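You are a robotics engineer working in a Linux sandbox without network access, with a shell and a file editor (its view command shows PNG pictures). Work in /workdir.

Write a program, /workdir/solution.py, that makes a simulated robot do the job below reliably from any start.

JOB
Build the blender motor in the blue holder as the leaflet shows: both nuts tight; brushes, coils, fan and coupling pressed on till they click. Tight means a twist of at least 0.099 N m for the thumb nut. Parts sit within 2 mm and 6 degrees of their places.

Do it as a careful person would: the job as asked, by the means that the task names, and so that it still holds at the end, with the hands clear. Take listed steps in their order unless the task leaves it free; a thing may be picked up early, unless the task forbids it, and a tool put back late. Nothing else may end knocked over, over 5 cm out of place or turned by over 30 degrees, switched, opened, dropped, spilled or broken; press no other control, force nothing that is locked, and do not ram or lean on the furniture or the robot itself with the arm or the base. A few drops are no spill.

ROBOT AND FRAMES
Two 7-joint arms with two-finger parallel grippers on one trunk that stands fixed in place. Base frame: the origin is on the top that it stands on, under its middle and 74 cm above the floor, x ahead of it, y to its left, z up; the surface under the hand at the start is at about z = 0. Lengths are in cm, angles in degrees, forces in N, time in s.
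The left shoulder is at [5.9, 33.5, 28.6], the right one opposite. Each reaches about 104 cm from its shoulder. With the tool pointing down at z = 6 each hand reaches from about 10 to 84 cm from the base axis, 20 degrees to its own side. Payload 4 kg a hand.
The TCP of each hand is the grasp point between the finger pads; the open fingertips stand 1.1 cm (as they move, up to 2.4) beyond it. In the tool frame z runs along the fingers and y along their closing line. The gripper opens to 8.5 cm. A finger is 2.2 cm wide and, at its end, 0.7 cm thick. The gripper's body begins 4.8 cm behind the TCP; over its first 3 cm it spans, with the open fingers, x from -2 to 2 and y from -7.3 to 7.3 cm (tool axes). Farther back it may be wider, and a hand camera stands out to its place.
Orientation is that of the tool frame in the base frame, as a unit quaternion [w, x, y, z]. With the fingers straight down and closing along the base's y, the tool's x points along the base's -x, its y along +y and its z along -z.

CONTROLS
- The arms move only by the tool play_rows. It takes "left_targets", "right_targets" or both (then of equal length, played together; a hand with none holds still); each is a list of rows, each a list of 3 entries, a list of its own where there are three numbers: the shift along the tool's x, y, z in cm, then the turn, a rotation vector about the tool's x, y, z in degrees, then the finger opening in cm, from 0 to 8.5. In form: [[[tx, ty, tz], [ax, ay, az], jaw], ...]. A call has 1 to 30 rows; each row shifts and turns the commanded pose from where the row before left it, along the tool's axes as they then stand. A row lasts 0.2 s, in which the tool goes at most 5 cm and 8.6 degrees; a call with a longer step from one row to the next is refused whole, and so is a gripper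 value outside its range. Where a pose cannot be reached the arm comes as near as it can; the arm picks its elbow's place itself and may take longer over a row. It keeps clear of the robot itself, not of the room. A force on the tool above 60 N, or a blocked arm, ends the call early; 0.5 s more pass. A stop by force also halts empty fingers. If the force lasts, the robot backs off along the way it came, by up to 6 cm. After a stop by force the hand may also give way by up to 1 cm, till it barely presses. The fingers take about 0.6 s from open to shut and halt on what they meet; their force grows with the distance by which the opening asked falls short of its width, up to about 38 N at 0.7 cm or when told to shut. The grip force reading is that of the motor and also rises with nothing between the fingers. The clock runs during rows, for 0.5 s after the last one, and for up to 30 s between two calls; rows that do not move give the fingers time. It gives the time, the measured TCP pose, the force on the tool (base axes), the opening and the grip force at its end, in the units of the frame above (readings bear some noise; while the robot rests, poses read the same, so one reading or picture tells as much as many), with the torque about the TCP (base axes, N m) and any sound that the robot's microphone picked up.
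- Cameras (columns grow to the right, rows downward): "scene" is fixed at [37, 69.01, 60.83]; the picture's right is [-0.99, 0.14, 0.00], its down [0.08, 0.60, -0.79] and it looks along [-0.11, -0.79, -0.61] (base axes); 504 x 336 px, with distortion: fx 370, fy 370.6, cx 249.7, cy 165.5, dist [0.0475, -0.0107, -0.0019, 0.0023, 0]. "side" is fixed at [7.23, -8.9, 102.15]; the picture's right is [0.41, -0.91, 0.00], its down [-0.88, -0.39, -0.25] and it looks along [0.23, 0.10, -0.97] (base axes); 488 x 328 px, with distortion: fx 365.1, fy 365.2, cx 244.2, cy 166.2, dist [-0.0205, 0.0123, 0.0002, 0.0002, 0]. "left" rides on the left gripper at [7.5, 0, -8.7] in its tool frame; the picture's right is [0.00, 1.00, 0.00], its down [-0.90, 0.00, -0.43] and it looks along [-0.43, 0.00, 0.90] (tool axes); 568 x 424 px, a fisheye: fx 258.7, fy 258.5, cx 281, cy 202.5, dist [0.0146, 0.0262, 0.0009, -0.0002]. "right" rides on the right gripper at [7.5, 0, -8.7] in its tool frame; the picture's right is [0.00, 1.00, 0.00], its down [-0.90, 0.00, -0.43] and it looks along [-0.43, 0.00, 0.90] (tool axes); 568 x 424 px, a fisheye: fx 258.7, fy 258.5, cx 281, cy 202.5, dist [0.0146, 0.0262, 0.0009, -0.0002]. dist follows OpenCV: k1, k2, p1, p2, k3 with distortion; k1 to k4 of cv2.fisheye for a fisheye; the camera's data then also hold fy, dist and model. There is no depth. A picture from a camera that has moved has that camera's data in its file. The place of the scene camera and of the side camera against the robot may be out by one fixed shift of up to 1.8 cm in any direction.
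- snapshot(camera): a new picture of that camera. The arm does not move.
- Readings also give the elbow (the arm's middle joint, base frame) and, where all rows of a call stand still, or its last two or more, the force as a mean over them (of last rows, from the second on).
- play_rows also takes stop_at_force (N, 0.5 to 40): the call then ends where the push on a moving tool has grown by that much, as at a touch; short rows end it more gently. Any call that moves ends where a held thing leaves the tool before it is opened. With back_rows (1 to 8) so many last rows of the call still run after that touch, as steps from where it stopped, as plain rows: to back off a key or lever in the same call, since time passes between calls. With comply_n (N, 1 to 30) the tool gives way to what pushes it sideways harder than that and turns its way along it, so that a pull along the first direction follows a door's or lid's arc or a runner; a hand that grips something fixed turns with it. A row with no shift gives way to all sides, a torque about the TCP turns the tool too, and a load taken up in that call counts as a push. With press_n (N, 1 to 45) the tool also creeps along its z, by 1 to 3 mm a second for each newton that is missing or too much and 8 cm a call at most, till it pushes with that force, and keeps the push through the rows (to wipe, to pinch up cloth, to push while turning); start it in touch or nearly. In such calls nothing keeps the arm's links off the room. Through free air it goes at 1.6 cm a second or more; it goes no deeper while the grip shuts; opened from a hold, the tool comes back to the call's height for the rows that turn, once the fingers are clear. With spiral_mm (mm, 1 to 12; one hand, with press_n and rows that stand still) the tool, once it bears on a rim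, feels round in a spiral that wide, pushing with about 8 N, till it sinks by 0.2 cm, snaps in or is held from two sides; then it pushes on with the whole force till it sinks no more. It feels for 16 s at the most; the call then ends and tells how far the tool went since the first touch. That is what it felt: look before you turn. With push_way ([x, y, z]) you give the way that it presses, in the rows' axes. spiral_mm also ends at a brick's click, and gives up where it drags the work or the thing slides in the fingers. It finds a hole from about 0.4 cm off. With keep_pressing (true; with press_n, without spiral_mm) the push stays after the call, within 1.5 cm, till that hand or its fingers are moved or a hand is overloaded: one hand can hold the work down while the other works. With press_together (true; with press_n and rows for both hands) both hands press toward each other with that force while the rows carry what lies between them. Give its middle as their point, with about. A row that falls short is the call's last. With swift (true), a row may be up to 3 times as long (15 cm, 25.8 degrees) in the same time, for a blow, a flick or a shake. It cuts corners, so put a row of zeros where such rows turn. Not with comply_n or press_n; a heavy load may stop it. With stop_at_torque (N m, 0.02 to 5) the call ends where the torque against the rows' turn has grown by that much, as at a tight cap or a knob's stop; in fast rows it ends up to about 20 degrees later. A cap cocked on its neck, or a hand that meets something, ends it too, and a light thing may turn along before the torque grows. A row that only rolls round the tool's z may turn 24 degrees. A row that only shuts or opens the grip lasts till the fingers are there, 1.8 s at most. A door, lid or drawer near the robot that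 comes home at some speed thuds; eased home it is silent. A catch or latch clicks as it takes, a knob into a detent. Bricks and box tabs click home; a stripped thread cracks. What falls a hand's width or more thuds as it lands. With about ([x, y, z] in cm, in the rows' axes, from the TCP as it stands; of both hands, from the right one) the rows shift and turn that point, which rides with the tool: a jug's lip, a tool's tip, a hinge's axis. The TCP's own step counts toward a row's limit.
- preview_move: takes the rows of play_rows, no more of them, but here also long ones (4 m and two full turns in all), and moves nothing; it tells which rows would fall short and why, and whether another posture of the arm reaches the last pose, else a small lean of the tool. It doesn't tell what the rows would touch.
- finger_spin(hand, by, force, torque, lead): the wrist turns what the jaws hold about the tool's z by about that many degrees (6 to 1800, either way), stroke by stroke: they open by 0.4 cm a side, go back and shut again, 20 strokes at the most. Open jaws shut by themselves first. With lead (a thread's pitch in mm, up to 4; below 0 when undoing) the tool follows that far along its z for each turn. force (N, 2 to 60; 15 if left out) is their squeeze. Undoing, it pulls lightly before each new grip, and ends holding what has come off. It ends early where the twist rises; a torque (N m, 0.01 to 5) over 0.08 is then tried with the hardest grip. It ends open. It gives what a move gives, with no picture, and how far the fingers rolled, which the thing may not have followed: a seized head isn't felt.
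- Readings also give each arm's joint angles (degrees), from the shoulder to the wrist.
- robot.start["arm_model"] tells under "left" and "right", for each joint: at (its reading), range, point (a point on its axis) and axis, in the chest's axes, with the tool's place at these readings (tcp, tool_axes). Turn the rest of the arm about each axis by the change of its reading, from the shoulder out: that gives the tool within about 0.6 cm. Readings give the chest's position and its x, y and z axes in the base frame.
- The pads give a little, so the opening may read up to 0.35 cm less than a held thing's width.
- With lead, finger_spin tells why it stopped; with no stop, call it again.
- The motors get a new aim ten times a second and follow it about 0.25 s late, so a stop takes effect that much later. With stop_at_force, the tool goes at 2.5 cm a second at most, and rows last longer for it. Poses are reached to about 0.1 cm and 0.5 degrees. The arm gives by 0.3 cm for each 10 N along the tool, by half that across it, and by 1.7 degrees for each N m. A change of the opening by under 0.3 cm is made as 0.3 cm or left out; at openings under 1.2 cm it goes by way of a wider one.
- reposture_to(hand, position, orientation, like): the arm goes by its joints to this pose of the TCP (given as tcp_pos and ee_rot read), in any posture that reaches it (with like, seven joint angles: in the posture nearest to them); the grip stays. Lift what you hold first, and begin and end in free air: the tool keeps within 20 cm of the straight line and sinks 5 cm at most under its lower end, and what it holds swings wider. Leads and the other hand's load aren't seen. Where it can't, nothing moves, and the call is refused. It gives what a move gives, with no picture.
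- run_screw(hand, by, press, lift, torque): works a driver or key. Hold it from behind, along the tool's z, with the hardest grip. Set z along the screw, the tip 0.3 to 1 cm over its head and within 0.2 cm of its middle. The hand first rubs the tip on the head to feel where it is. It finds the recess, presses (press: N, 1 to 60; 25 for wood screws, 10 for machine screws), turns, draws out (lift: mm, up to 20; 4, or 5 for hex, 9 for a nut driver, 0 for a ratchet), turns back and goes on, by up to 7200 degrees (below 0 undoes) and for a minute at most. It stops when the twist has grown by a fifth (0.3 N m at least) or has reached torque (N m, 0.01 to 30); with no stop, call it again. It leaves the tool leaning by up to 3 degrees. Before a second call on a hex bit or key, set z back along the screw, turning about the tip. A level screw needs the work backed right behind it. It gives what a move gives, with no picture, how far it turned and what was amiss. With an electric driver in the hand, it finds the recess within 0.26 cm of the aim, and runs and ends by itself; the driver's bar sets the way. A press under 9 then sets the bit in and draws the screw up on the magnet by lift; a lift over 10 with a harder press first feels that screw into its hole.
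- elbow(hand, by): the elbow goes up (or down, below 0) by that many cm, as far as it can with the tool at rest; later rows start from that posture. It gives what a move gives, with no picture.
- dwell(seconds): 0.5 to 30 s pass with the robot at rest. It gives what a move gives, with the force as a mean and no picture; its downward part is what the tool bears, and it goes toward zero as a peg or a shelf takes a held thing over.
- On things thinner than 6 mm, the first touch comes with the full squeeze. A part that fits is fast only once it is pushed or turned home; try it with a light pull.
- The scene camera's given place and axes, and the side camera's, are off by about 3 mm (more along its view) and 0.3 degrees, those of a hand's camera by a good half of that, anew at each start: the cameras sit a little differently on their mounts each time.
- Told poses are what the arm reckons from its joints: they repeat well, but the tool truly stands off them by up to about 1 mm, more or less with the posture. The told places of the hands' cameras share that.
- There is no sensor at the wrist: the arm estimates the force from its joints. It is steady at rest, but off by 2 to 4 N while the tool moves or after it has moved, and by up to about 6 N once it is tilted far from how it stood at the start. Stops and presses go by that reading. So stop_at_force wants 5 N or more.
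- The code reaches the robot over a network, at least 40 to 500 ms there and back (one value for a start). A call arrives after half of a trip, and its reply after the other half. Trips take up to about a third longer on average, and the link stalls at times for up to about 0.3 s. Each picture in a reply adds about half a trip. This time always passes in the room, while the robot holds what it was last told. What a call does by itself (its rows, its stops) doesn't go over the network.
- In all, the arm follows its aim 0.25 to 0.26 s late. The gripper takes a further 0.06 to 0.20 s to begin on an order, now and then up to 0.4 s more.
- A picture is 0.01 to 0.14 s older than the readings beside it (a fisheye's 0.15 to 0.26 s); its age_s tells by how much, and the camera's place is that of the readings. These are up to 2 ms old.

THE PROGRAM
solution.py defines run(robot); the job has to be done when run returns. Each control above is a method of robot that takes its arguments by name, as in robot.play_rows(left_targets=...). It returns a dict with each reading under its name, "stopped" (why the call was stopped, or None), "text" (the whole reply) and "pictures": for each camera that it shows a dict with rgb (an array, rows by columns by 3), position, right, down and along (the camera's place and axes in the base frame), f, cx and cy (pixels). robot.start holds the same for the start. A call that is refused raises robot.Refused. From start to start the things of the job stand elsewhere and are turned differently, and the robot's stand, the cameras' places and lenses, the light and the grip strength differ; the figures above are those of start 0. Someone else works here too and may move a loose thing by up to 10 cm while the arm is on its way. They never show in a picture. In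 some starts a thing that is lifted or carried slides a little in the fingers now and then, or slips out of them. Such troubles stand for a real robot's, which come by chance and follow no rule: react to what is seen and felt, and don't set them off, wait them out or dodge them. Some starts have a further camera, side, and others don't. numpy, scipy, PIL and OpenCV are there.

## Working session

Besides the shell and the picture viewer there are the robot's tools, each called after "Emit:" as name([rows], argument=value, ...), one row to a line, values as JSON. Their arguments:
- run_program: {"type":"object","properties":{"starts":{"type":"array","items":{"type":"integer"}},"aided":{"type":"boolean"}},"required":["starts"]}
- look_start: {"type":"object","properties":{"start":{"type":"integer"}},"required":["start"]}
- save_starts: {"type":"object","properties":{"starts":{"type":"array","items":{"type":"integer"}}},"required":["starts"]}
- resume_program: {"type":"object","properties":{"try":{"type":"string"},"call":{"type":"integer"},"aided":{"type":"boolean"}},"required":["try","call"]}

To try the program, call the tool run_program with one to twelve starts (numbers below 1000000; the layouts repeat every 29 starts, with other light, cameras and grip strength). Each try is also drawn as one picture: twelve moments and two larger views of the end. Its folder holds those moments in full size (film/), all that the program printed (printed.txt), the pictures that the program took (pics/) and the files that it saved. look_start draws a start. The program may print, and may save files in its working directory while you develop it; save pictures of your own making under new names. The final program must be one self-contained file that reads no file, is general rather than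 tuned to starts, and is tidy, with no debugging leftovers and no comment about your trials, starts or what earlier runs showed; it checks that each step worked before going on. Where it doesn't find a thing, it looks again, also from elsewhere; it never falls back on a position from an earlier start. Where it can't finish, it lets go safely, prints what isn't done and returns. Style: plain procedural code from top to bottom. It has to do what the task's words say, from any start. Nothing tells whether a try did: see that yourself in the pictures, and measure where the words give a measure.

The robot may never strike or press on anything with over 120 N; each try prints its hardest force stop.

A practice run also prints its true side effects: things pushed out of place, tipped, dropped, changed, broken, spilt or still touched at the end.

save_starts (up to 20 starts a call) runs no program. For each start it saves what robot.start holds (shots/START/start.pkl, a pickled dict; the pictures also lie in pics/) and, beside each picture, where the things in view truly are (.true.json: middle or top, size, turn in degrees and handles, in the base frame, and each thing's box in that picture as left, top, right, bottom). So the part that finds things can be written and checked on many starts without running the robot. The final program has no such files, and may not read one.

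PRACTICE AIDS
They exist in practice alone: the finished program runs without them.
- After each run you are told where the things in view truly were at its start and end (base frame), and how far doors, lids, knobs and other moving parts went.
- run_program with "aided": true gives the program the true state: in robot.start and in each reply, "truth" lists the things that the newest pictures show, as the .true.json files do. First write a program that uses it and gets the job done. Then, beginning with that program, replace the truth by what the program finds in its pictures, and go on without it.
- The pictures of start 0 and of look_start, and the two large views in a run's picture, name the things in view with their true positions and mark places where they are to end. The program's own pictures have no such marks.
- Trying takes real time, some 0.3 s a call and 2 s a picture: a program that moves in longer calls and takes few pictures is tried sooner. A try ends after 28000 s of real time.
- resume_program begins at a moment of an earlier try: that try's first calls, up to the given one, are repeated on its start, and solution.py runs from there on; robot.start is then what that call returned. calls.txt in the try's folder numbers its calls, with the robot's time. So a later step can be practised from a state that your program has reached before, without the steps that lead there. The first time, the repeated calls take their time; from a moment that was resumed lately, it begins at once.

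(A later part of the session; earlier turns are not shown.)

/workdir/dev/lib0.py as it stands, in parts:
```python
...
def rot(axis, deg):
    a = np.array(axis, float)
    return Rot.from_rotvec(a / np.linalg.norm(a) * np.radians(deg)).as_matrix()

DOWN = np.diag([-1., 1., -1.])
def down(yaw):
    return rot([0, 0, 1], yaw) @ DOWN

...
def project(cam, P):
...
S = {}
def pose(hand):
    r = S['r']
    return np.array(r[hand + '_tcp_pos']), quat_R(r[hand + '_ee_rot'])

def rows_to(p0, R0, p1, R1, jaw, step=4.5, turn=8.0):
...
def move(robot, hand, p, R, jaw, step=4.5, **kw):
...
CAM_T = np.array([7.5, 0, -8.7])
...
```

Emit:
run_program(starts=[26], aided=true)

```text
start 26: the program ran to its end; ended at 29 s after 38 calls; force stops 0; side effects: none; picture: runs/004_start26/film.png
truly, at the start (base frame, cm): wound stator middle [25.7, 27.3, 2.5], turned -94.0 degrees; wound rotor middle [36.6, -4.6, 6.7], turned -92.0 degrees; brush plate middle [25.0, 17.4, 1.3], turned -94.0 degrees; bridge bracket middle [35.2, 26.7, 1.6], turned -94.0 degrees; shaft bearing middle [23.8, -25.5, 0.8], turned -88.0 degrees; long spacer middle [24.0, -32.0, 1.4], turned -88.0 degrees; short spacer middle [24.2, -38.5, 0.9], turned -88.0 degrees; shaft bearing middle [30.0, -25.3, 0.8], turned -88.0 degrees; long spacer middle [30.2, -31.8, 1.4], turned -88.0 degrees; short spacer middle [30.4, -38.3, 0.9], turned -88.0 degrees; thumb nut middle [36.2, -25.1, 1.1], turned -88.0 degrees; carbon brush middle [4.9, 8.0, 0.6], turned 131.0 degrees; choke coil middle [34.1, -31.7, 1.0], turned -113.0 degrees; thumb nut middle [36.4, -31.6, 1.1], turned -88.0 degrees; carbon brush middle [24.8, 19.3, 2.1], turned 121.0 degrees; choke coil middle [5.8, -14.8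, 0.6], turned 81.0 degrees
truly, at the end (base frame, cm): wound stator middle [25.7, 27.3, 2.5], turned -94.0 degrees; wound rotor middle [36.6, -4.6, 6.7], turned -92.0 degrees; brush plate middle [25.0, 17.4, 1.3], turned -94.0 degrees; bridge bracket middle [35.2, 26.7, 1.6], turned -94.0 degrees; shaft bearing middle [23.8, -25.5, 0.8], turned -88.0 degrees; long spacer middle [24.0, -32.0, 1.4], turned -88.0 degrees; short spacer middle [24.2, -38.5, 0.9], turned -88.0 degrees; shaft bearing middle [30.0, -25.3, 0.8], turned -88.0 degrees; long spacer middle [30.2, -31.8, 1.4], turned -88.0 degrees; short spacer middle [30.4, -38.3, 0.9], turned -88.0 degrees; thumb nut middle [36.2, -25.1, 1.1], turned -88.0 degrees; carbon brush middle [4.9, 8.0, 0.6], turned 131.0 degrees; choke coil middle [34.1, -31.7, 1.0], turned -113.0 degrees; thumb nut middle [36.4, -31.6, 1.1], turned -88.0 degrees; carbon brush middle [24.8, 19.3, 2.1], turned 121.0 degrees; choke coil middle [5.8, -14.8, 0.6], turned 81.0 degrees
, 102.5, 70.3, 45.7, 79.8] t 6.6 []
clear 2.655021476665757
move left [55.45 -5.5  26.14] err [-0.06  0.05 -0.01] [-0.  -0.4 -0.3] [39.3, 32.0, -23.1, 92.9, 69.9, 52.2, 79.7] t 8.0 []
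clear 2.655021476665757
move left [ 55.45 -12.5   26.14] err [ 0.04 -0.06  0.  ] [ 0.  -0.   0.3] [45.5, 39.4, -23.5, 79.2, 67.2, 59.7, 83.5] t 9.3 []
clear 2.655021476665757
move left [ 55.45 -19.5   26.14] err [0.04 0.07 0.04] [ 0.  -0.   0.3] [51.4, 47.2, -23.3, 63.7, 65.6, 66.2, 88.6] t 10.5 []
clear 2.655021476665757
move left [ 55.45 -26.5   26.14] err [-0.14 -0.03  0.05] [ 0.1 -0.  -0.2] [57.9, 56.8, -22.9, 43.0, 64.2, 73.1, 96.9] t 11.8 []
clear 2.655021476665758
move left [ 51.2  -26.5   18.78] err [ 0.05  0.07 -0.03] [-0.2 -0.2 -0.3] [59.8, 57.4, -21.7, 56.4, 68.3, 67.6, 82.3] t 13.2 []
clear 2.655021476665758
move left [ 51.2  -19.5   18.78] err [-0.09 -0.02  0.01] [-0.1 -0.  -0. ] [55.3, 49.0, -20.8, 74.4, 70.1, 61.4, 74.4] t 14.5 []
clear 2.655021476665758
move left [ 51.2  -12.5   18.78] err [-0.01 -0.04 -0.03] [-0.1 -0.   0.1] [51.0, 41.9, -19.6, 89.4, 73.3, 55.1, 67.9] t 15.8 []
clear 2.655021476665758
move left [51.2  -5.5  18.78] err [0.02 0.03 0.07] [0.2 0.1 0.1] [46.5, 35.5, -18.1, 102.0, 77.4, 49.2, 63.0] t 17.0 []
clear 2.655021476665758
move left [51.2   1.5  18.78] err [-0.07 -0.04  0.01] [ 0.1  0.1 -0.1] [41.7, 29.7, -16.2, 113.3, 84.0, 43.0, 57.2] t 18.4 []
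clear 2.655021476665758
move left [51.2   8.5  18.78] err [-0.01  0.03 -0.04] [ 0.3  0.1 -0. ] [35.6, 24.6, -13.9, 123.1, 93.7, 36.7, 50.9] t 19.9 []
clear 5.654889476665762
move left [46.85  8.5  17.24] err [-0.01 -0.02  0.01] [-0.3 -0.2  0. ] [39.8, 24.8, -16.0, 129.3, 97.5, 41.1, 40.0] t 21.1 []
clear 5.654889476665762
move left [46.85  1.5  17.24] err [ 0.01 -0.11 -0.03] [-0.  -0.   0.1] [45.7, 29.9, -17.9, 118.6, 86.8, 46.3, 47.6] t 22.4 []
clear 5.654889476665762
move left [46.85 -5.5  17.24] err [0.02 0.04 0.05] [0.3 0.2 0.2] [50.1, 35.4, -19.5, 106.8, 79.3, 51.7, 55.1] t 23.6 []
clear 5.654889476665762
move left [ 46.85 -12.5   17.24] err [0.1  0.06 0.06] [-0.4 -0.  -0.2] [54.3, 41.4, -20.4, 94.6, 75.4, 56.6, 60.2] t 25.7 []
clear 5.654889476665762
move left [ 46.85 -19.5   17.24] err [-0.08 -0.07  0.08] [-0.2  0.1 -0.2] [58.6, 48.4, -21.1, 79.2, 71.2, 62.6, 67.9] t 27.7 []
clear 5.654889476665762
move left [ 46.85 -26.5   17.24] err [-0.02  0.08 -0.1 ] [ 0.3 -0.   0.5] [63.3, 56.8, -21.1, 60.6, 68.3, 69.1, 76.3] t 29.0 []
taken dict_keys(['stopped', 'text', 'taken', 'truth', 'pictures'])
```

```bash
cd /workdir/runs/004_start26; ls . pics film | head -80; head -c 5500 printed.txt | cut -c1-900; cat calls.txt | head
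```

```text
.:
calls.txt
film
film.png
pics
printed.txt
shots.pkl
solution.py

film:
00_0s.png
01_5s.png
02_5s.png
03_11s.png
04_11s.png
05_16s.png
06_16s.png
07_21s.png
08_21s.png
09_28s.png
10_28s.png
11_29s.png

pics:
000_left.json
000_left.png
000_right.json
000_right.png
000_scene.json
000_scene.png
000_side.json
000_side.png
005_left.json
005_left.png
007_left.json
007_left.png
009_left.json
009_left.png
011_left.json
011_left.png
014_left.json
014_left.png
016_left.json
016_left.png
018_left.json
018_left.png
020_left.json
020_left.png
023_left.json
023_left.png
025_left.json
025_left.png
027_left.json
027_left.png
029_left.json
029_left.png
032_left.json
032_left.png
034_left.json
034_left.png
036_left.json
036_left.png
038_left.json
038_left.png
041_left.json
041_left.png
043_left.json
043_left.png
/workdir/runs/004_start26 ['Refused', '_answer', '_n', 'start']
[{'name': 'wound stator', 'centre': [25.7, 27.3, 2.5], 'size': [5.6, 4.8, 4.2], 'yaw': -94.0, 'tilt': 0, 'foot_top_z': [0.4, 4.6]}, {'name': 'wound rotor', 'centre': [36.6, -4.6, 6.7], 'size': [2.9, 2.9, 12.0], 'yaw': -92.0, 'tilt': 0, 'foot_top_z': [0.7, 12.7]}, {'name': 'brush plate', 'centre': [25.0, 17.4, 1.3], 'size': [5.7, 5.7, 0.4], 'yaw': -94.0, 'tilt': 0, 'foot_top_z': [1.1, 1.5]}, {'name': 'bridge bracket', 'centre': [35.2, 26.7, 1.6], 'size': [5.8, 5.6, 2.3], 'yaw': -94.0, 'tilt': 0, 'foot_top_z': [0.4, 2.7]}, {'name': 'shaft bearing', 'centre': [23.8, -25.5, 0.8], 'size': [2.1, 2.1, 0.8], 'yaw': -88.0, 'tilt': 0, 'foot_top_z': [0.4, 1.2]}, {'name': 'long spacer', 'centre': [24.0, -32.0, 1.4], 'size': [1.1, 1.1, 2.0], 'yaw': -88.0, 'tilt': 0, 'foot_top_z': [0.4, 2.4]}, {'name': 'short spacer', 'centre': [24.2, -38.5, 0.9], 'size': [1.1, 1.1, 1.0], 'yaw': -88.0, 'tilt': 0, 'foo
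move right [ 35 -45  32] err [-0.03  0.    0.03] [ 0.1 -0.2  0. ] [93.7, -44.6, 64.4, 104.4, 39.7, 96.5, 148.0] t 1.6 []
clock: 1.6
left_tcp_pos: [45.03, 9.06, 30.1]
left_ee_rot: [0.0, 0.0, 1.0, 0.0]
left_ft_force: [0.3, -0.2, -0.3]
left_ft_torque: [-0.04, 0.05, 0.01]
left_gripper_width: 8.53
left_finger_force: 0.0
left_joint angles: [14.1, 23.3, -26.2, 80.8, 10.3, 78.2, 139.5]
left_elbow: [21.99, 29.59, 67.3]
right_tcp_pos: [34.97, -45.0, 32.03]
right_ee_rot: [0.002, 0.0, 1.0, 0.001]
right_ft_force: [1.1, 1.3, -2.1]
right_ft_torque: [-0.11, 0.3, -0.07]
right_gripper_width: 8.53
right_finger_force: 0.1
right_joint angles: [93.7, -44.6, 64.4, 104.4, 39.7, 96.5, 148.0]
right_elbow: [8.8, -62.01, 58.9]
right joints allow a turn about the tool's z of: [360.0, -50.0]
chest position: [-0.0, -0.0, 28.58]
chest axes: [[1.0, -0.0001, 0.0], [0.0001, 1.0, 0.0], [0.0, 0.0, 1.0]]
move left [38  9 32] err [-0.01  0.05 -0.01] [-0.1 -0.   0.1] [33.2, 0.2, -33.3, 122.1, 55.5, 52.1, 79.6] t 3.6 []
clear 2.655021476665757
move left [55.45  8.5  26.14] err [ 0.05 -0.04 -0.06] [ 0.3 -0.  -0.1] [25.7, 19.9, -20.5, 111.9, 74.4, 37.2, 79.1] t 5.4 []
clear 2.655021476665757
move left [55.45  1.5  26.14] err [-0.03 -0.04  0.07] [-0.1  0.4  0.2] [32.5, 25.7, -22.6, 102.5, 70.3, 45.7, 79.8] t 6.6 []
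clear 2.655021476665757
move left [55.45 -5.5  26.14] err [-0.06  0.05 -0.01] [-0.  -0.4 -0.3] [39.3, 32.0, -23.1, 92.9, 69.9, 52.2, 79.7] t 8.0 []
clear 2.655021476665757
move left [ 55.45 -12.5   26.14] err [ 0.04 -0.06  0.  ] [ 0.  -0.   0.3] [45.5, 39.4, -23.5, 79.2, 67.2, 59.7, 83.5] t 9.3 []
clear 2.655021476665757
move left [ 55.45 -19.5   26.14] err [0.04 0.07 0.04] [ 0.  -0.   0.3] [51.4, 47.2, -23.3, 63.7, 65.6, 66.2, 88.6] t 10.5 []
clear 2.655021476665757
move left [ 55.45 -26.5   26.14] err [-0.14 -0.03  0.05] [ 0.1 -0.  -0.2] [57.9, 56.8, -22.9, 43.0, 64.2, 73.1, 96.9] t 11.8 []
clear 2.655021476665758
move left [ 51.2  -26.5   18.78] err [ 0.05  0.07 -0.03] [-0.2 -0.2 -0.3] [59.8, 57.4, -21.7, 56.4, 68.3, 67.6, 82.3] t 13.2 []
clear 2.655021476665758
move left [ 51.2  -19.5   18.78] err [-0.09 -0.02  0.01] [-0.1 -0.  -0. ] [55.3, 49.0, -20.8, 74.4, 70.1, 61.4, 74.4] t 14.5 []
clear 2.655021476665758
move left [ 51.2  -12.5   18.78] err [-0.01 -0.04 -0.03] [-0.1 -0.   0.1] [51.0, 41.9, -19.6, 89.4, 73.3, 55.1, 67.9] t 15.8 []
clear 2.655021476665758
move left [51.2  -5.5  18.78] err [0.02 0.03 0.07] [0.2 0.1 0.1] [46.5, 35.5, -18.1, 102.0, 77.4, 49.2, 63.0] t 17.0 []
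clear 2.655021476665758
move left [51.2   1.5  18.78] err [-0.07 -0.04  0.01] [ 0.1  0.1 -0.1] [41.7, 29.7, -16.2, 113.3, 84.0, 43.0, 57.2] t 18.4 []
clear 2.655021476665758
move left [51.2   8.5  18.78] err [-0.01  0.03 -0.04] [ 0.3  0.1 -0. ] [35.6, 24.6, -13.9, 123.1, 93.7, 36.7, 50.9] t 19.9 []
clear 5.654889476665762
move left [46.85  8.5  17.24] err [-0.01 -0.02  0.01] [-0.3 -0.2  0. ] [39.8, 24.8, -16.0, 129.3, 97.5, 41.1, 40.0] t 21.1 []
clear 5.654889476665762
move left [46.85  1.5  17.24] err [ 0.01 -0.11 -0.03] [-0.  -0.   0.1] [45.7, 29.9, -17.9, 118.6, 86.8, 46.3, 47.6] t 22.4 []
clear 5.654889476665762
move left [46.85 -5.5  17.24] err [0.02 0.04 0.05] [0.3 0.2 0.2] [50.1, 35.4, -19.5, 106.8, 79.3, 51.7, 55.1] t 23.6 []
clear 5.654889476665762
move left [ 46.85 -12.5   17.24] err [0.1  0.06 0.06] [-0.4 -0.  -0.2] [54.
1 1.6 s play_rows
2 3.6 s play_rows
3 5.4 s play_rows
4 5.5 s snapshot
5 6.6 s play_rows
6 6.8 s snapshot
7 8.0 s play_rows
8 8.1 s snapshot
9 9.3 s play_rows
10 9.4 s snapshot
```

```bash
cd /workdir/dev; cat > leaf.py <<'E'
from lib0 import *
sh=pickle.load(open('../runs/004_start26/shots.pkl','rb'))
up = np.array([0.5, 0, 0.866]); b = np.array([44.0, 0, 1.0])
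def rect(cam,y0,v0,w=9,h=11,s=60):
    ys=y0-np.arange(-w/2,w/2,1/s); vs=v0-np.arange(-h/2,h/2,1/s)
    P=b+up*vs[:,None,None]+np.array([0,1,0])*ys[None,:,None]
    uv=project(cam,P).astype(np.float32)
    return cv2.remap(cam['rgb'],uv[...,0],uv[...,1],cv2.INTER_LANCZOS4)[:,:,::-1]
ys = [8.5, 1.5, -5.5, -12.5, -19.5, -26.5]
for k,v in enumerate([22.5,13.5,4.5]):
    ims=[]
    for j,y in enumerate(ys):
        i=k*6+(j if k!=1 else 5-j)
        ims.append(rect(sh[i][1],y,v))
    cv2.imwrite(f'/tmp/leaf{k}.png',np.vstack([np.hstack(ims[:3]),np.hstack(ims[3:])]))
E
python3 leaf.py
```

```text
(no output)
```

View /tmp/leaf0.png

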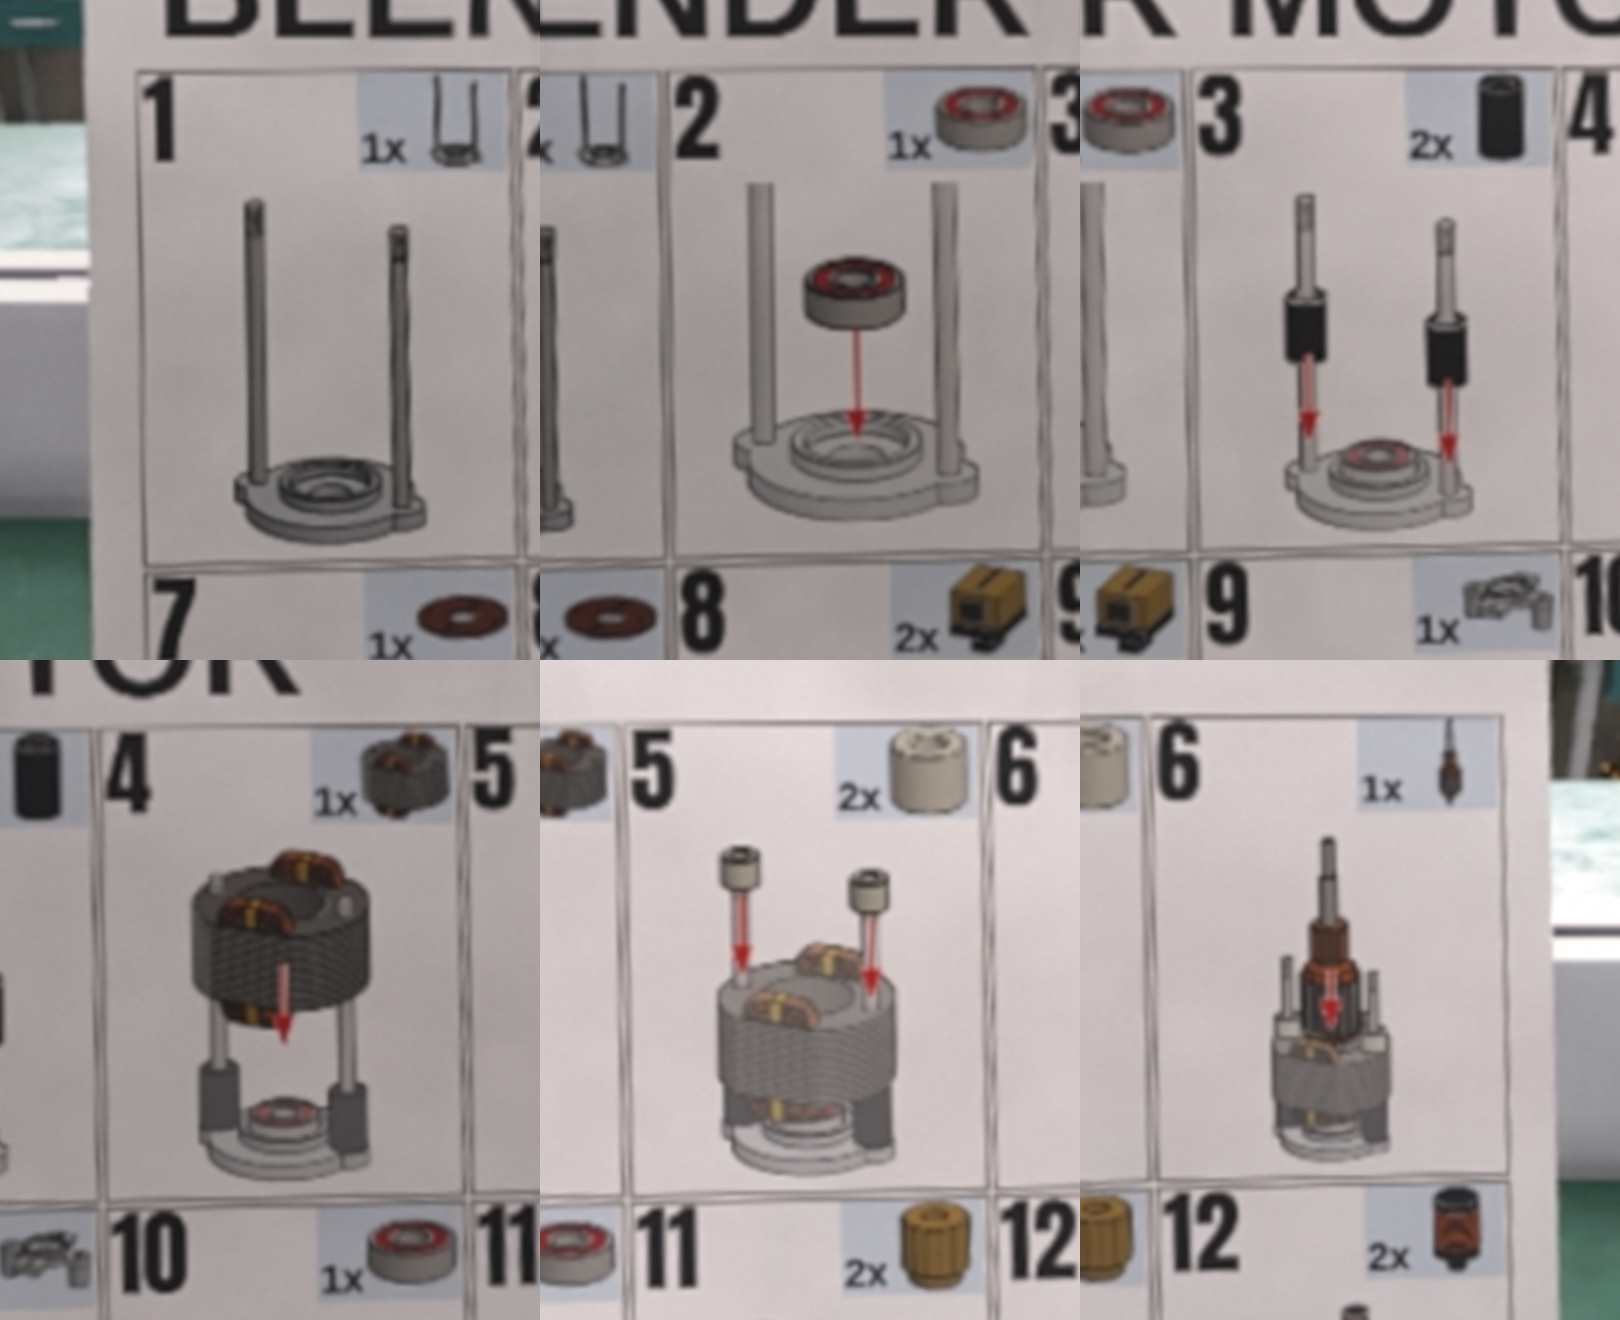

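View /tmp/leaf1.png

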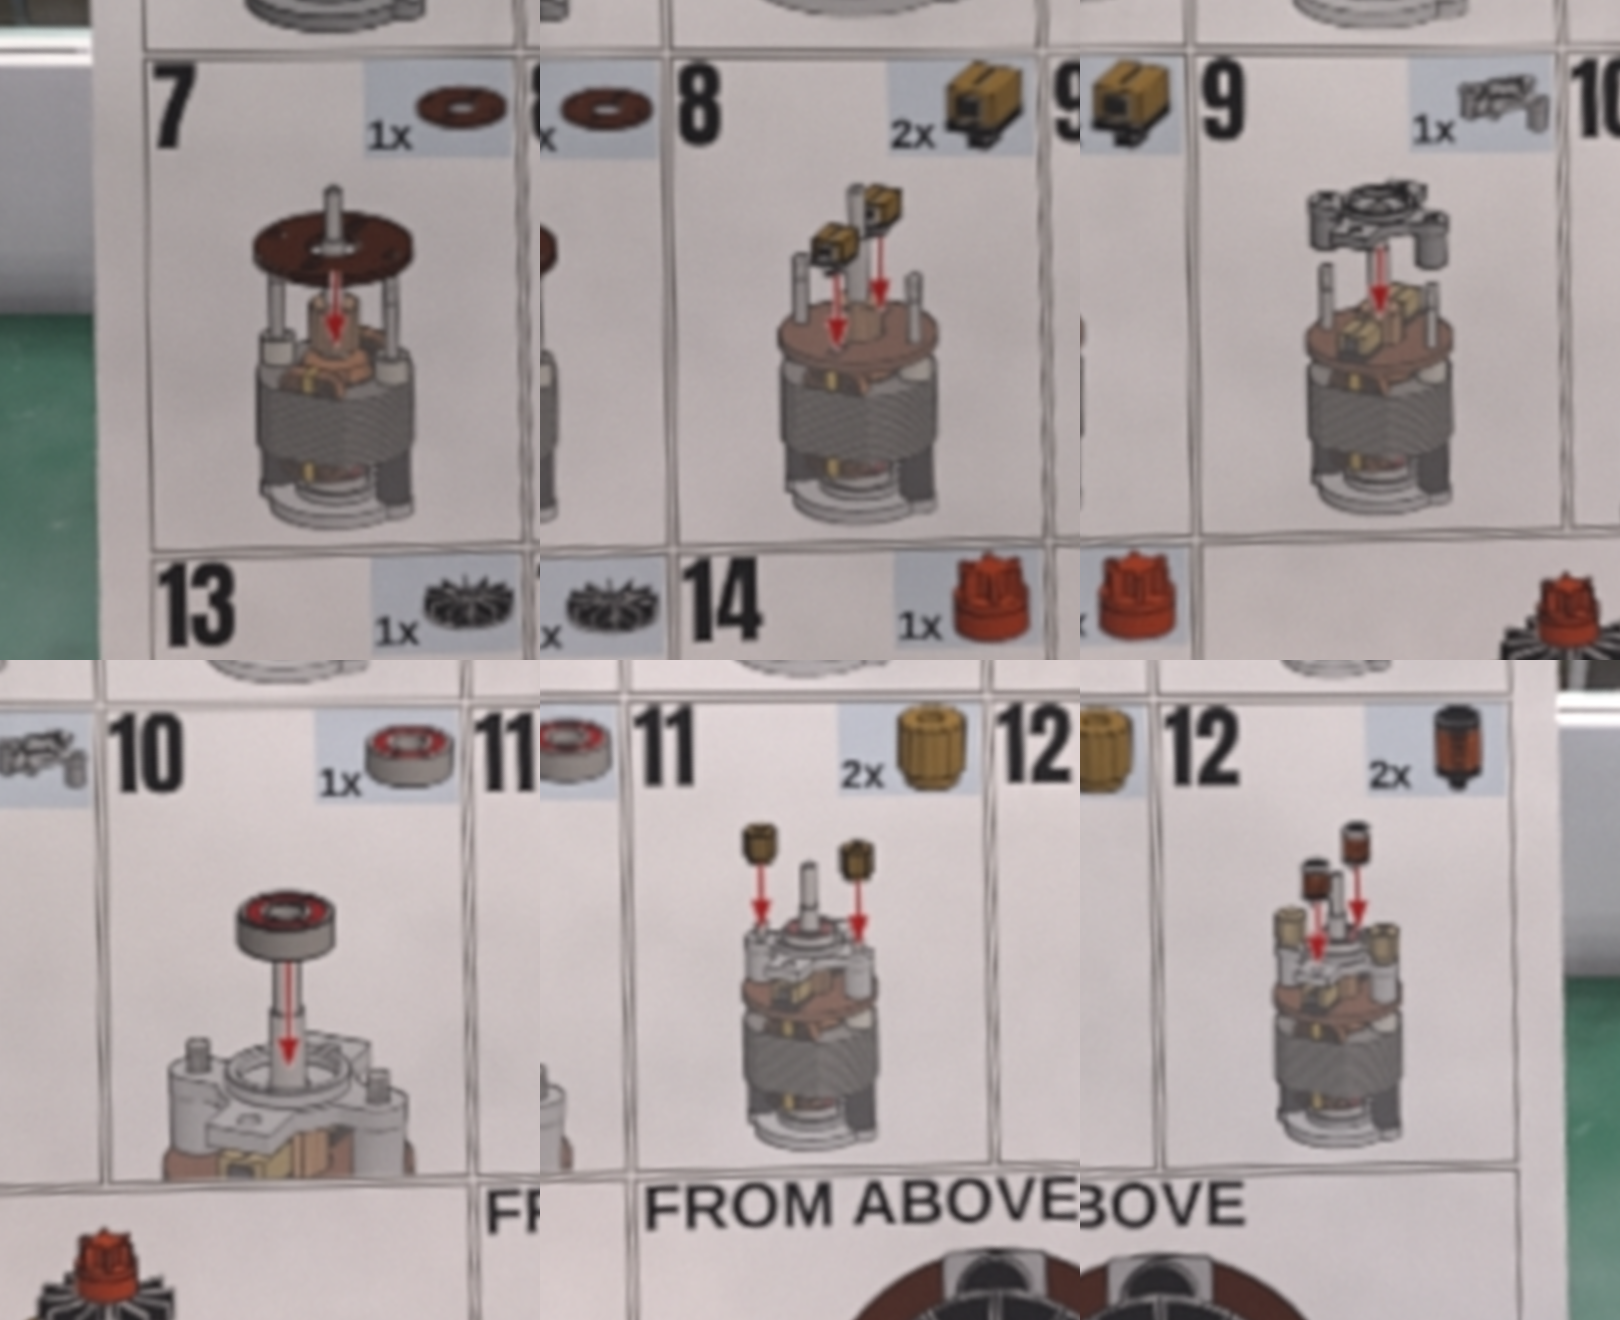

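View /tmp/leaf2.png

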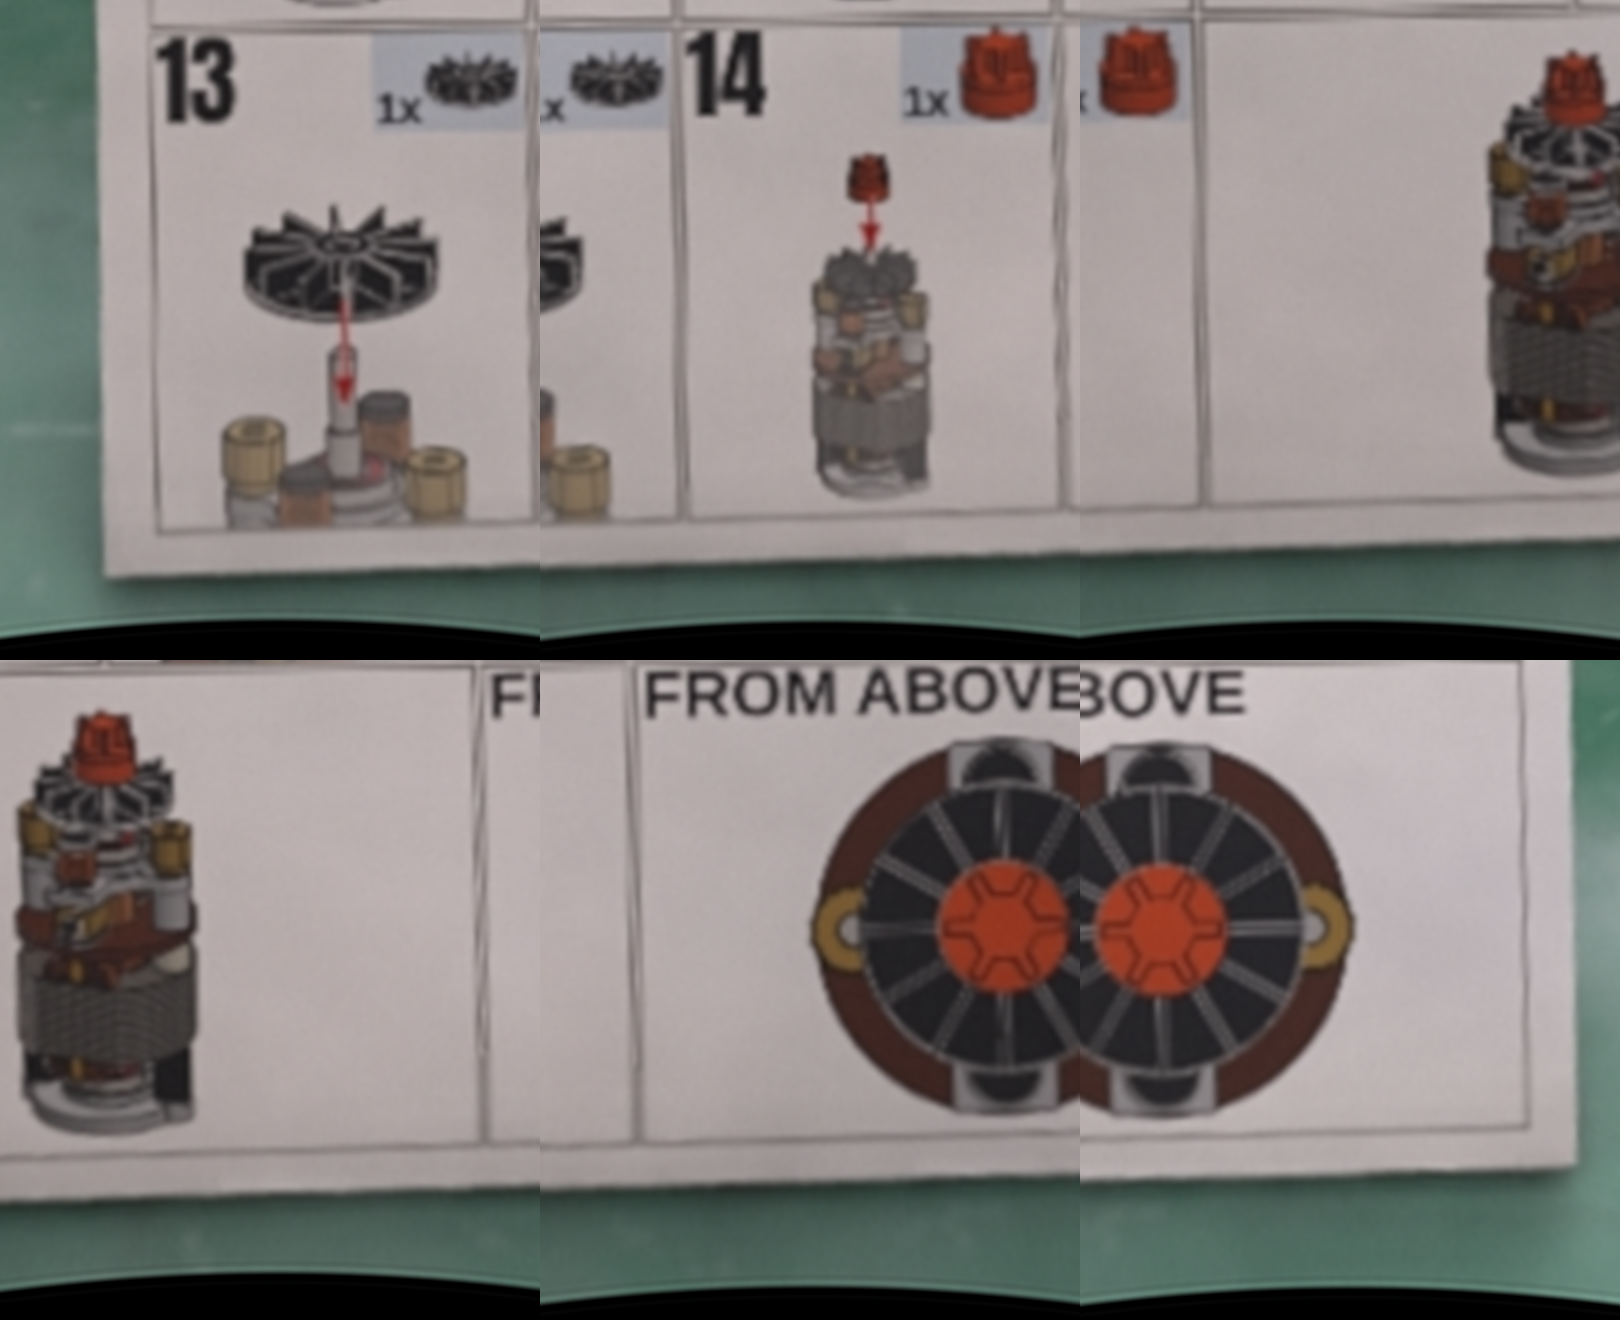

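```bash
cd /workdir/dev; cat >> lib0.py <<'E'

def view_pose(target, az, el, dist, off=15.0):
    """tool pose so the camera looks at target along azimuth az, el below horizontal; target appears off degrees above the picture's middle"""
    d = rot([0, 0, 1], az) @ np.array([np.cos(np.radians(el)), 0, -np.sin(np.radians(el))])
    pitch = 90 - (el - off + 25.45)
    R = rot([0, 0, 1], az) @ rot([0, 1, 0], -pitch) @ DOWN
    return np.array(target) - d * dist - R @ CAM_T, R

def crop(cam, P, size=6.0, n=400, up=None):
    """virtual pinhole view centred on P, upright"""
    c = np.array(cam['position']); P = np.array(P, float)
    d = P - c; d /= np.linalg.norm(d)
    r = np.cross(d, [0, 0, 1.]) if abs(d[2]) < 0.995 else -np.array(cam['right'])
    r -= d * (r @ d); r /= np.linalg.norm(r); dn = np.cross(d, r)
    g = (np.arange(n) - (n - 1) / 2) / n * size
    uv = project(cam, P + g[None, :, None] * r + g[:, None, None] * dn).astype(np.float32)
    return cv2.remap(cam['rgb'], uv[..., 0], uv[..., 1], cv2.INTER_CUBIC)[:, :, ::-1].copy()
E
cat > ex2.py <<'E'
def run(robot):
    S['r'] = robot.start
    shots = []
    def snap(h, tag, P):
        r = robot.snapshot(camera=h)
        shots.append((tag, r['pictures'][h], pose(h), np.array(P)))
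        return r
    def look(h, tag, P, az, el, dist, off=15):
        p, R = view_pose(P, az, el, dist, off)
        p0, R0 = pose(h)
        zz = max(p0[2], p[2], 17)
        if np.linalg.norm(p - p0) > 3 and zz > p0[2] + 1: move(robot, h, [p0[0], p0[1], zz], R0, 8.5)
        move(robot, h, [p[0], p[1], zz], R, 8.5)
        if zz > p[2]: move(robot, h, p, R, 8.5)
        snap(h, tag, P)
    p0, R0 = pose('left')
    for tgt in ([85, 0, 3], [50, 0, 5]):
        r = robot.preview_move(left_targets=rows_to(p0, R0, np.array(tgt), down(170), 8.5, 30, 60))
        print(r)
    move(robot, 'right', [30, -50, 32], down(0), 8.5)
    L = 'left'
    for tag, P in [('stator', [25.7, 27.3, 3]), ('bridge', [35.2, 26.7, 2]), ('fan', [34.5, 16.8, 1]), ('plate', [25, 17.4, 1.5])]:
        look(L, tag, P, 0, 89, 12.5 + (1 if tag != 'bridge' else 3), 25)
        look(L, tag, P, -90, 40, 10, 25)
    look(L, 'holder', [20.2, -4, 1], 0, 80, 19, 15)
    look(L, 'holder', [20.2, -4, 4], -60, 40, 12, 25)
    look(L, 'holder', [20.2, -4, 7], -60, 20, 9, 25)
    look(L, 'rotor', [36.6, -4.6, 9], -70, 20, 10, 20)
    look(L, 'rotor', [36.6, -4.6, 4], -70, 30, 12, 25)
    p0, R0 = pose(L)
    move(robot, L, p0 + [0, 0, 12], R0, 8.5)
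    move(robot, L, [35, 35, 32], down(0), 8.5)
    L = 'right'
    for tag, P in [('bearing', [30, -25.3, 1]), ('nut', [35.5, -31.6, 1.2]), ('coupling', [36.6, -38.1, 1.5]), ('spacer', [24.1, -35, 1.5])]:
        look(L, tag, P, 0, 89, 13, 25)
        look(L, tag, P, 60, 45, 8, 25)
    pickle.dump(shots, open('shots.pkl', 'wb'))
E
cat lib0.py ex2.py > ../solution.py
```

```text
(no output)
```

Emit:
run_program(starts=[26], aided=true)

```text
start 26: the program ran to its end; ended at 110 s after 81 calls; force stops 0; side effects: none; picture: runs/005_start26/film.png
truly, at the start (base frame, cm): wound stator middle [25.7, 27.3, 2.5], turned -94.0 degrees; wound rotor middle [36.6, -4.6, 6.7], turned -92.0 degrees; brush plate middle [25.0, 17.4, 1.3], turned -94.0 degrees; bridge bracket middle [35.2, 26.7, 1.6], turned -94.0 degrees; shaft bearing middle [23.8, -25.5, 0.8], turned -88.0 degrees; long spacer middle [24.0, -32.0, 1.4], turned -88.0 degrees; short spacer middle [24.2, -38.5, 0.9], turned -88.0 degrees; shaft bearing middle [30.0, -25.3, 0.8], turned -88.0 degrees; long spacer middle [30.2, -31.8, 1.4], turned -88.0 degrees; short spacer middle [30.4, -38.3, 0.9], turned -88.0 degrees; thumb nut middle [36.2, -25.1, 1.1], turned -88.0 degrees; carbon brush middle [4.9, 8.0, 0.6], turned 131.0 degrees; choke coil middle [34.1, -31.7, 1.0], turned -113.0 degrees; thumb nut middle [36.4, -31.6, 1.1], turned -88.0 degrees; carbon brush middle [24.8, 19.3, 2.1], turned 121.0 degrees; choke coil middle [5.8, -14.8, 0.6], turned 81.0 degrees
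truly, at the end (base frame, cm): wound stator middle [25.7, 27.3, 2.5], turned -94.0 degrees; wound rotor middle [36.6, -4.6, 6.7], turned -92.0 degrees; brush plate middle [25.0, 17.4, 1.3], turned -94.0 degrees; bridge bracket middle [35.2, 26.7, 1.6], turned -94.0 degrees; shaft bearing middle [23.8, -25.5, 0.8], turned -88.0 degrees; long spacer middle [24.0, -32.0, 1.4], turned -88.0 degrees; short spacer middle [24.2, -38.5, 0.9], turned -88.0 degrees; shaft bearing middle [30.0, -25.3, 0.8], turned -88.0 degrees; long spacer middle [30.2, -31.8, 1.4], turned -88.0 degrees; short spacer middle [30.4, -38.3, 0.9], turned -88.0 degrees; thumb nut middle [36.2, -25.1, 1.1], turned -88.0 degrees; carbon brush middle [4.9, 8.0, 0.6], turned 131.0 degrees; choke coil middle [34.1, -31.7, 1.0], turned -113.0 degrees; thumb nut middle [36.4, -31.6, 1.1], turned -88.0 degrees; carbon brush middle [24.8, 19.3, 2.1], turned 121.0 degrees; choke coil middle [5.8, -14.8, 0.6], turned 81.0 degrees
2.9  -20.28   5.72] err [ 1.98 -2.03 11.35] [ -9.4  16.8 -23.8] [115.5, -50.6, 69.7, 145.1, 71.1, 47.2, 122.5] t 76.5 []
move right [ 42.86 -31.6   17.07] err [0.   0.03 0.  ] [-0.2  0.3 -0.1] [128.3, -47.9, 92.6, 114.5, 51.5, 72.0, 124.5] t 78.7 []
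move right [ 42.86 -31.6    5.57] err [ 0.08  0.11 -0.04] [ 0.1 -0.1  0.5] [135.1, -57.4, 107.5, 122.4, 69.0, 59.5, 113.6] t 79.9 []
move right [ 42.94 -31.49  17.  ] err [-0.02 -0.06  0.05] [ 0.  -0.2 -0.1] [127.7, -47.6, 92.5, 115.0, 51.7, 71.1, 124.8] t 81.5 []
move right [ 38.4  -26.58  17.  ] err [-0.06  0.02  0.07] [ 0.  -0.1 -0.4] [100.2, -81.3, 69.4, 141.9, 72.9, 51.1, 173.6] t 84.2 []
move right [ 38.4  -26.58   5.92] err [ 0.01  0.02 -0.13] [0.3 0.6 0.1] [108.6, -121.8, 63.1, 144.9, 92.8, 86.3, 175.2] t 86.7 []
move right [ 38.41 -26.56  17.  ] err [-0.13  0.06  0.14] [-0.4 -0.5  0. ] [114.1, -101.3, 46.8, 141.2, 74.7, 82.6, 163.5] t 88.1 []
move right [ 43.96 -38.1   17.  ] err [ 0.08 -0.03 -0.13] [0.2 0.1 0.5] [124.2, -72.3, 71.4, 112.0, 66.5, 99.3, 119.2] t 90.9 []
move right [ 43.96 -38.1    5.87] err [-0.04  0.01 -0.1 ] [ 0.1  0.2 -0.1] [124.7, -82.8, 82.4, 119.5, 80.2, 92.8, 114.9] t 92.2 []
move right [ 43.92 -38.09  17.  ] err [-0.05  0.03  0.11] [ 0.1 -0.1  0. ] [124.1, -71.8, 71.2, 112.2, 66.1, 99.2, 118.6] t 93.8 []
move right [ 39.5  -33.08  17.  ] err [ 0.04 -0.02 -0.05] [-0.1 -0.2 -0.3] [112.3, -111.2, 36.5, 133.5, 70.9, 98.1, 175.5] t 96.6 []
stopped stopped in row 3 (right hand): the arm was blocked (upper arm on something outside); the commanded pose is now the measured one
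move right [ 39.5  -33.08   6.22] err [ 0.14 -1.23  8.14] [-1.2 -1.1 -1.7] [121.8, -120.7, 22.1, 134.7, 73.9, 114.6, 174.0] t 98.8 []
move right [ 39.64 -34.31  17.  ] err [-0.05 -0.01  0.02] [-0.1  0.2  0. ] [118.2, -114.3, 26.2, 133.4, 71.1, 108.5, 172.4] t 100.0 []
move right [ 31.46 -35.    17.  ] err [ 0.06  0.05 -0.01] [ 0.  -0.3  0. ] [122.4, -70.4, 58.5, 132.8, 54.9, 97.6, 96.9] t 103.3 []
move right [ 31.46 -35.     5.87] err [-0.05 -0.05 -0.02] [0.  0.1 0. ] [125.6, -83.6, 74.6, 142.5, 74.3, 94.1, 90.4] t 105.3 []
move right [ 31.41 -35.05  17.  ] err [-0.03 -0.06 -0.01] [0. 0. 0.] [122.0, -70.2, 58.6, 132.7, 54.6, 97.5, 97.3] t 107.0 []
move right [ 27.   -29.98  17.  ] err [ 2.66 -3.11  0.03] [-13.7  23.8 -34.3] [116.4, -78.7, 38.9, 145.0, 55.0, 94.5, 111.1] t 108.8 []
move right [ 27.   -29.98   6.22] err [ 2.66 -3.11 10.82] [-13.8  24.  -34.4] [116.4, -78.6, 39.0, 144.9, 55.0, 94.5, 111.1] t 109.6 []
```

```bash
cd /workdir/dev; head -3 ../runs/005_start26/printed.txt | cut -c1-1800; cat > v.py <<'E'
from lib0 import *
import sys
sh=pickle.load(open(sys.argv[1],'rb'))
idx=eval(sys.argv[2]); size=eval(sys.argv[3]); cols=int(sys.argv[4]); n=int(sys.argv[5]) if len(sys.argv)>5 else 480
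ims=[]
for k,i in enumerate(idx):
    sz=size[k] if isinstance(size,list) else size
    im=crop(sh[i][1],sh[i][3],sz,n); cv2.putText(im,f'{i} {sh[i][0]} {sz}cm',(5,18),0,0.5,(0,255,255),1); ims.append(im)
while len(ims)%cols: ims.append(ims[0]*0)
cv2.imwrite('/tmp/v.png',np.vstack([np.hstack(ims[i:i+cols]) for i in range(0,len(ims),cols)]))
E
python3 v.py ../runs/005_start26/shots.pkl "range(13)" "[8]*8+[14,14,8,9,9]" 5 390
```

```text
{'stopped': None, 'text': 'left hand would fall short: row 3 (row 3: joint 4 at its end (1 is at the shoulder); short by 16.3 cm and 56.0 degrees; no clear posture reaches the last pose from here)', 'left hand would fall short': 'row 3 (row 3: joint 4 at its end (1 is at the shoulder); short by 16.3 cm and 56.0 degrees; no clear posture reaches the last pose from here)', 'truth': [{'name': 'wound stator', 'centre': [25.7, 27.3, 2.5], 'size': [5.6, 4.8, 4.2], 'yaw': -94.0, 'tilt': 0, 'foot_top_z': [0.4, 4.6]}, {'name': 'wound rotor', 'centre': [36.6, -4.6, 6.7], 'size': [2.9, 2.9, 12.0], 'yaw': -92.0, 'tilt': 0, 'foot_top_z': [0.7, 12.7]}, {'name': 'brush plate', 'centre': [25.0, 17.4, 1.3], 'size': [5.7, 5.7, 0.4], 'yaw': -94.0, 'tilt': 0, 'foot_top_z': [1.1, 1.5]}, {'name': 'bridge bracket', 'centre': [35.2, 26.7, 1.6], 'size': [5.8, 5.6, 2.3], 'yaw': -94.0, 'tilt': 0, 'foot_top_z': [0.4, 2.7]}, {'name': 'shaft bearing', 'centre': [23.8, -25.5, 0.8], 'size': [2.1, 2.1, 0.8], 'yaw': -88.0, 'tilt': 0, 'foot_top_z': [0.4, 1.2]}, {'name': 'long spacer', 'centre': [24.0, -32.0, 1.4], 'size': [1.1, 1.1, 2.0], 'yaw': -88.0, 'tilt': 0, 'foot_top_z': [0.4, 2.4]}, {'name': 'short spacer', 'centre': [24.2, -38.5, 0.9], 'size': [1.1, 1.1, 1.0], 'yaw': -88.0, 'tilt': 0, 'foot_top_z': [0.4, 1.4]}, {'name': 'shaft bearing', 'centre': [30.0, -25.3, 0.8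], 'size': [2.1, 2.1, 0.8], 'yaw': -88.0, 'tilt': 0, 'foot_top_z': [0.4, 1.2]}, {'name': 'long spacer', 'centre': [30.2, -31.8, 1.4], 'size': [1.1, 1.1, 2.0], 'yaw': -88.0, 'tilt': 0, 'foot_top_z': [0.4, 2.4]}, {'name': 'short spacer', 'centre': [30.4, -38.3, 0.9], 'size': [1.1, 1.1, 1.0], 'yaw': -88.0, 'tilt': 0, 'foot_top_z': [0.4, 1.4]}, {'name': 'thumb nut', 'centre': [36.2, -25.1, 1.1], 'size': [1.3, 1.3, 1.4], 'yaw': -88.0, 'tilt':
{'stopped': None, 'text': 'every row is in reach', 'every row is in reach': '', 'truth': [{'name': 'wound stator', 'centre': [25.7, 27.3, 2.5], 'size': [5.6, 4.8, 4.2], 'yaw': -94.0, 'tilt': 0, 'foot_top_z': [0.4, 4.6]}, {'name': 'wound rotor', 'centre': [36.6, -4.6, 6.7], 'size': [2.9, 2.9, 12.0], 'yaw': -92.0, 'tilt': 0, 'foot_top_z': [0.7, 12.7]}, {'name': 'brush plate', 'centre': [25.0, 17.4, 1.3], 'size': [5.7, 5.7, 0.4], 'yaw': -94.0, 'tilt': 0, 'foot_top_z': [1.1, 1.5]}, {'name': 'bridge bracket', 'centre': [35.2, 26.7, 1.6], 'size': [5.8, 5.6, 2.3], 'yaw': -94.0, 'tilt': 0, 'foot_top_z': [0.4, 2.7]}, {'name': 'shaft bearing', 'centre': [23.8, -25.5, 0.8], 'size': [2.1, 2.1, 0.8], 'yaw': -88.0, 'tilt': 0, 'foot_top_z': [0.4, 1.2]}, {'name': 'long spacer', 'centre': [24.0, -32.0, 1.4], 'size': [1.1, 1.1, 2.0], 'yaw': -88.0, 'tilt': 0, 'foot_top_z': [0.4, 2.4]}, {'name': 'short spacer', 'centre': [24.2, -38.5, 0.9], 'size': [1.1, 1.1, 1.0], 'yaw': -88.0, 'tilt': 0, 'foot_top_z': [0.4, 1.4]}, {'name': 'shaft bearing', 'centre': [30.0, -25.3, 0.8], 'size': [2.1, 2.1, 0.8], 'yaw': -88.0, 'tilt': 0, 'foot_top_z': [0.4, 1.2]}, {'name': 'long spacer', 'centre': [30.2, -31.8, 1.4], 'size': [1.1, 1.1, 2.0], 'yaw': -88.0, 'tilt': 0, 'foot_top_z': [0.4, 2.4]}, {'name': 'short spacer', 'centre': [30.4, -38.3, 0.9], 'size': [1.1, 1.1, 1.0], 'yaw':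 -88.0, 'tilt': 0, 'foot_top_z': [0.4, 1.4]}, {'name': 'thumb nut', 'centre': [36.2, -25.1, 1.1], 'size': [1.3, 1.3, 1.4], 'yaw': -88.0, 'tilt': 0, 'foot_top_z': [0.4, 1.8]}, {'name': 'carbon brush', 'centre': [4.9, 8.0, 0.6], 'size': [1.2, 1.7, 1.6], 'yaw': 131.0, 'tilt': 90, 'foot_top_z': [0.0, 1.2]}, {'name': 'choke coil', 'centre': [34.1, -31.7, 1.0], 'size': [1.2, 1.2, 2.1], 'yaw': -113.0, 'tilt': 90, 'foot_top_z': [0.2, 1.7]}, {
move right [ 30 -50  32] err [0.11 0.04 0.01] [-0.1 -0.1  0. ] [83.1, -49.4, 57.9, 106.9, 41.1, 101.3, 152.7] t 2.6 []
```

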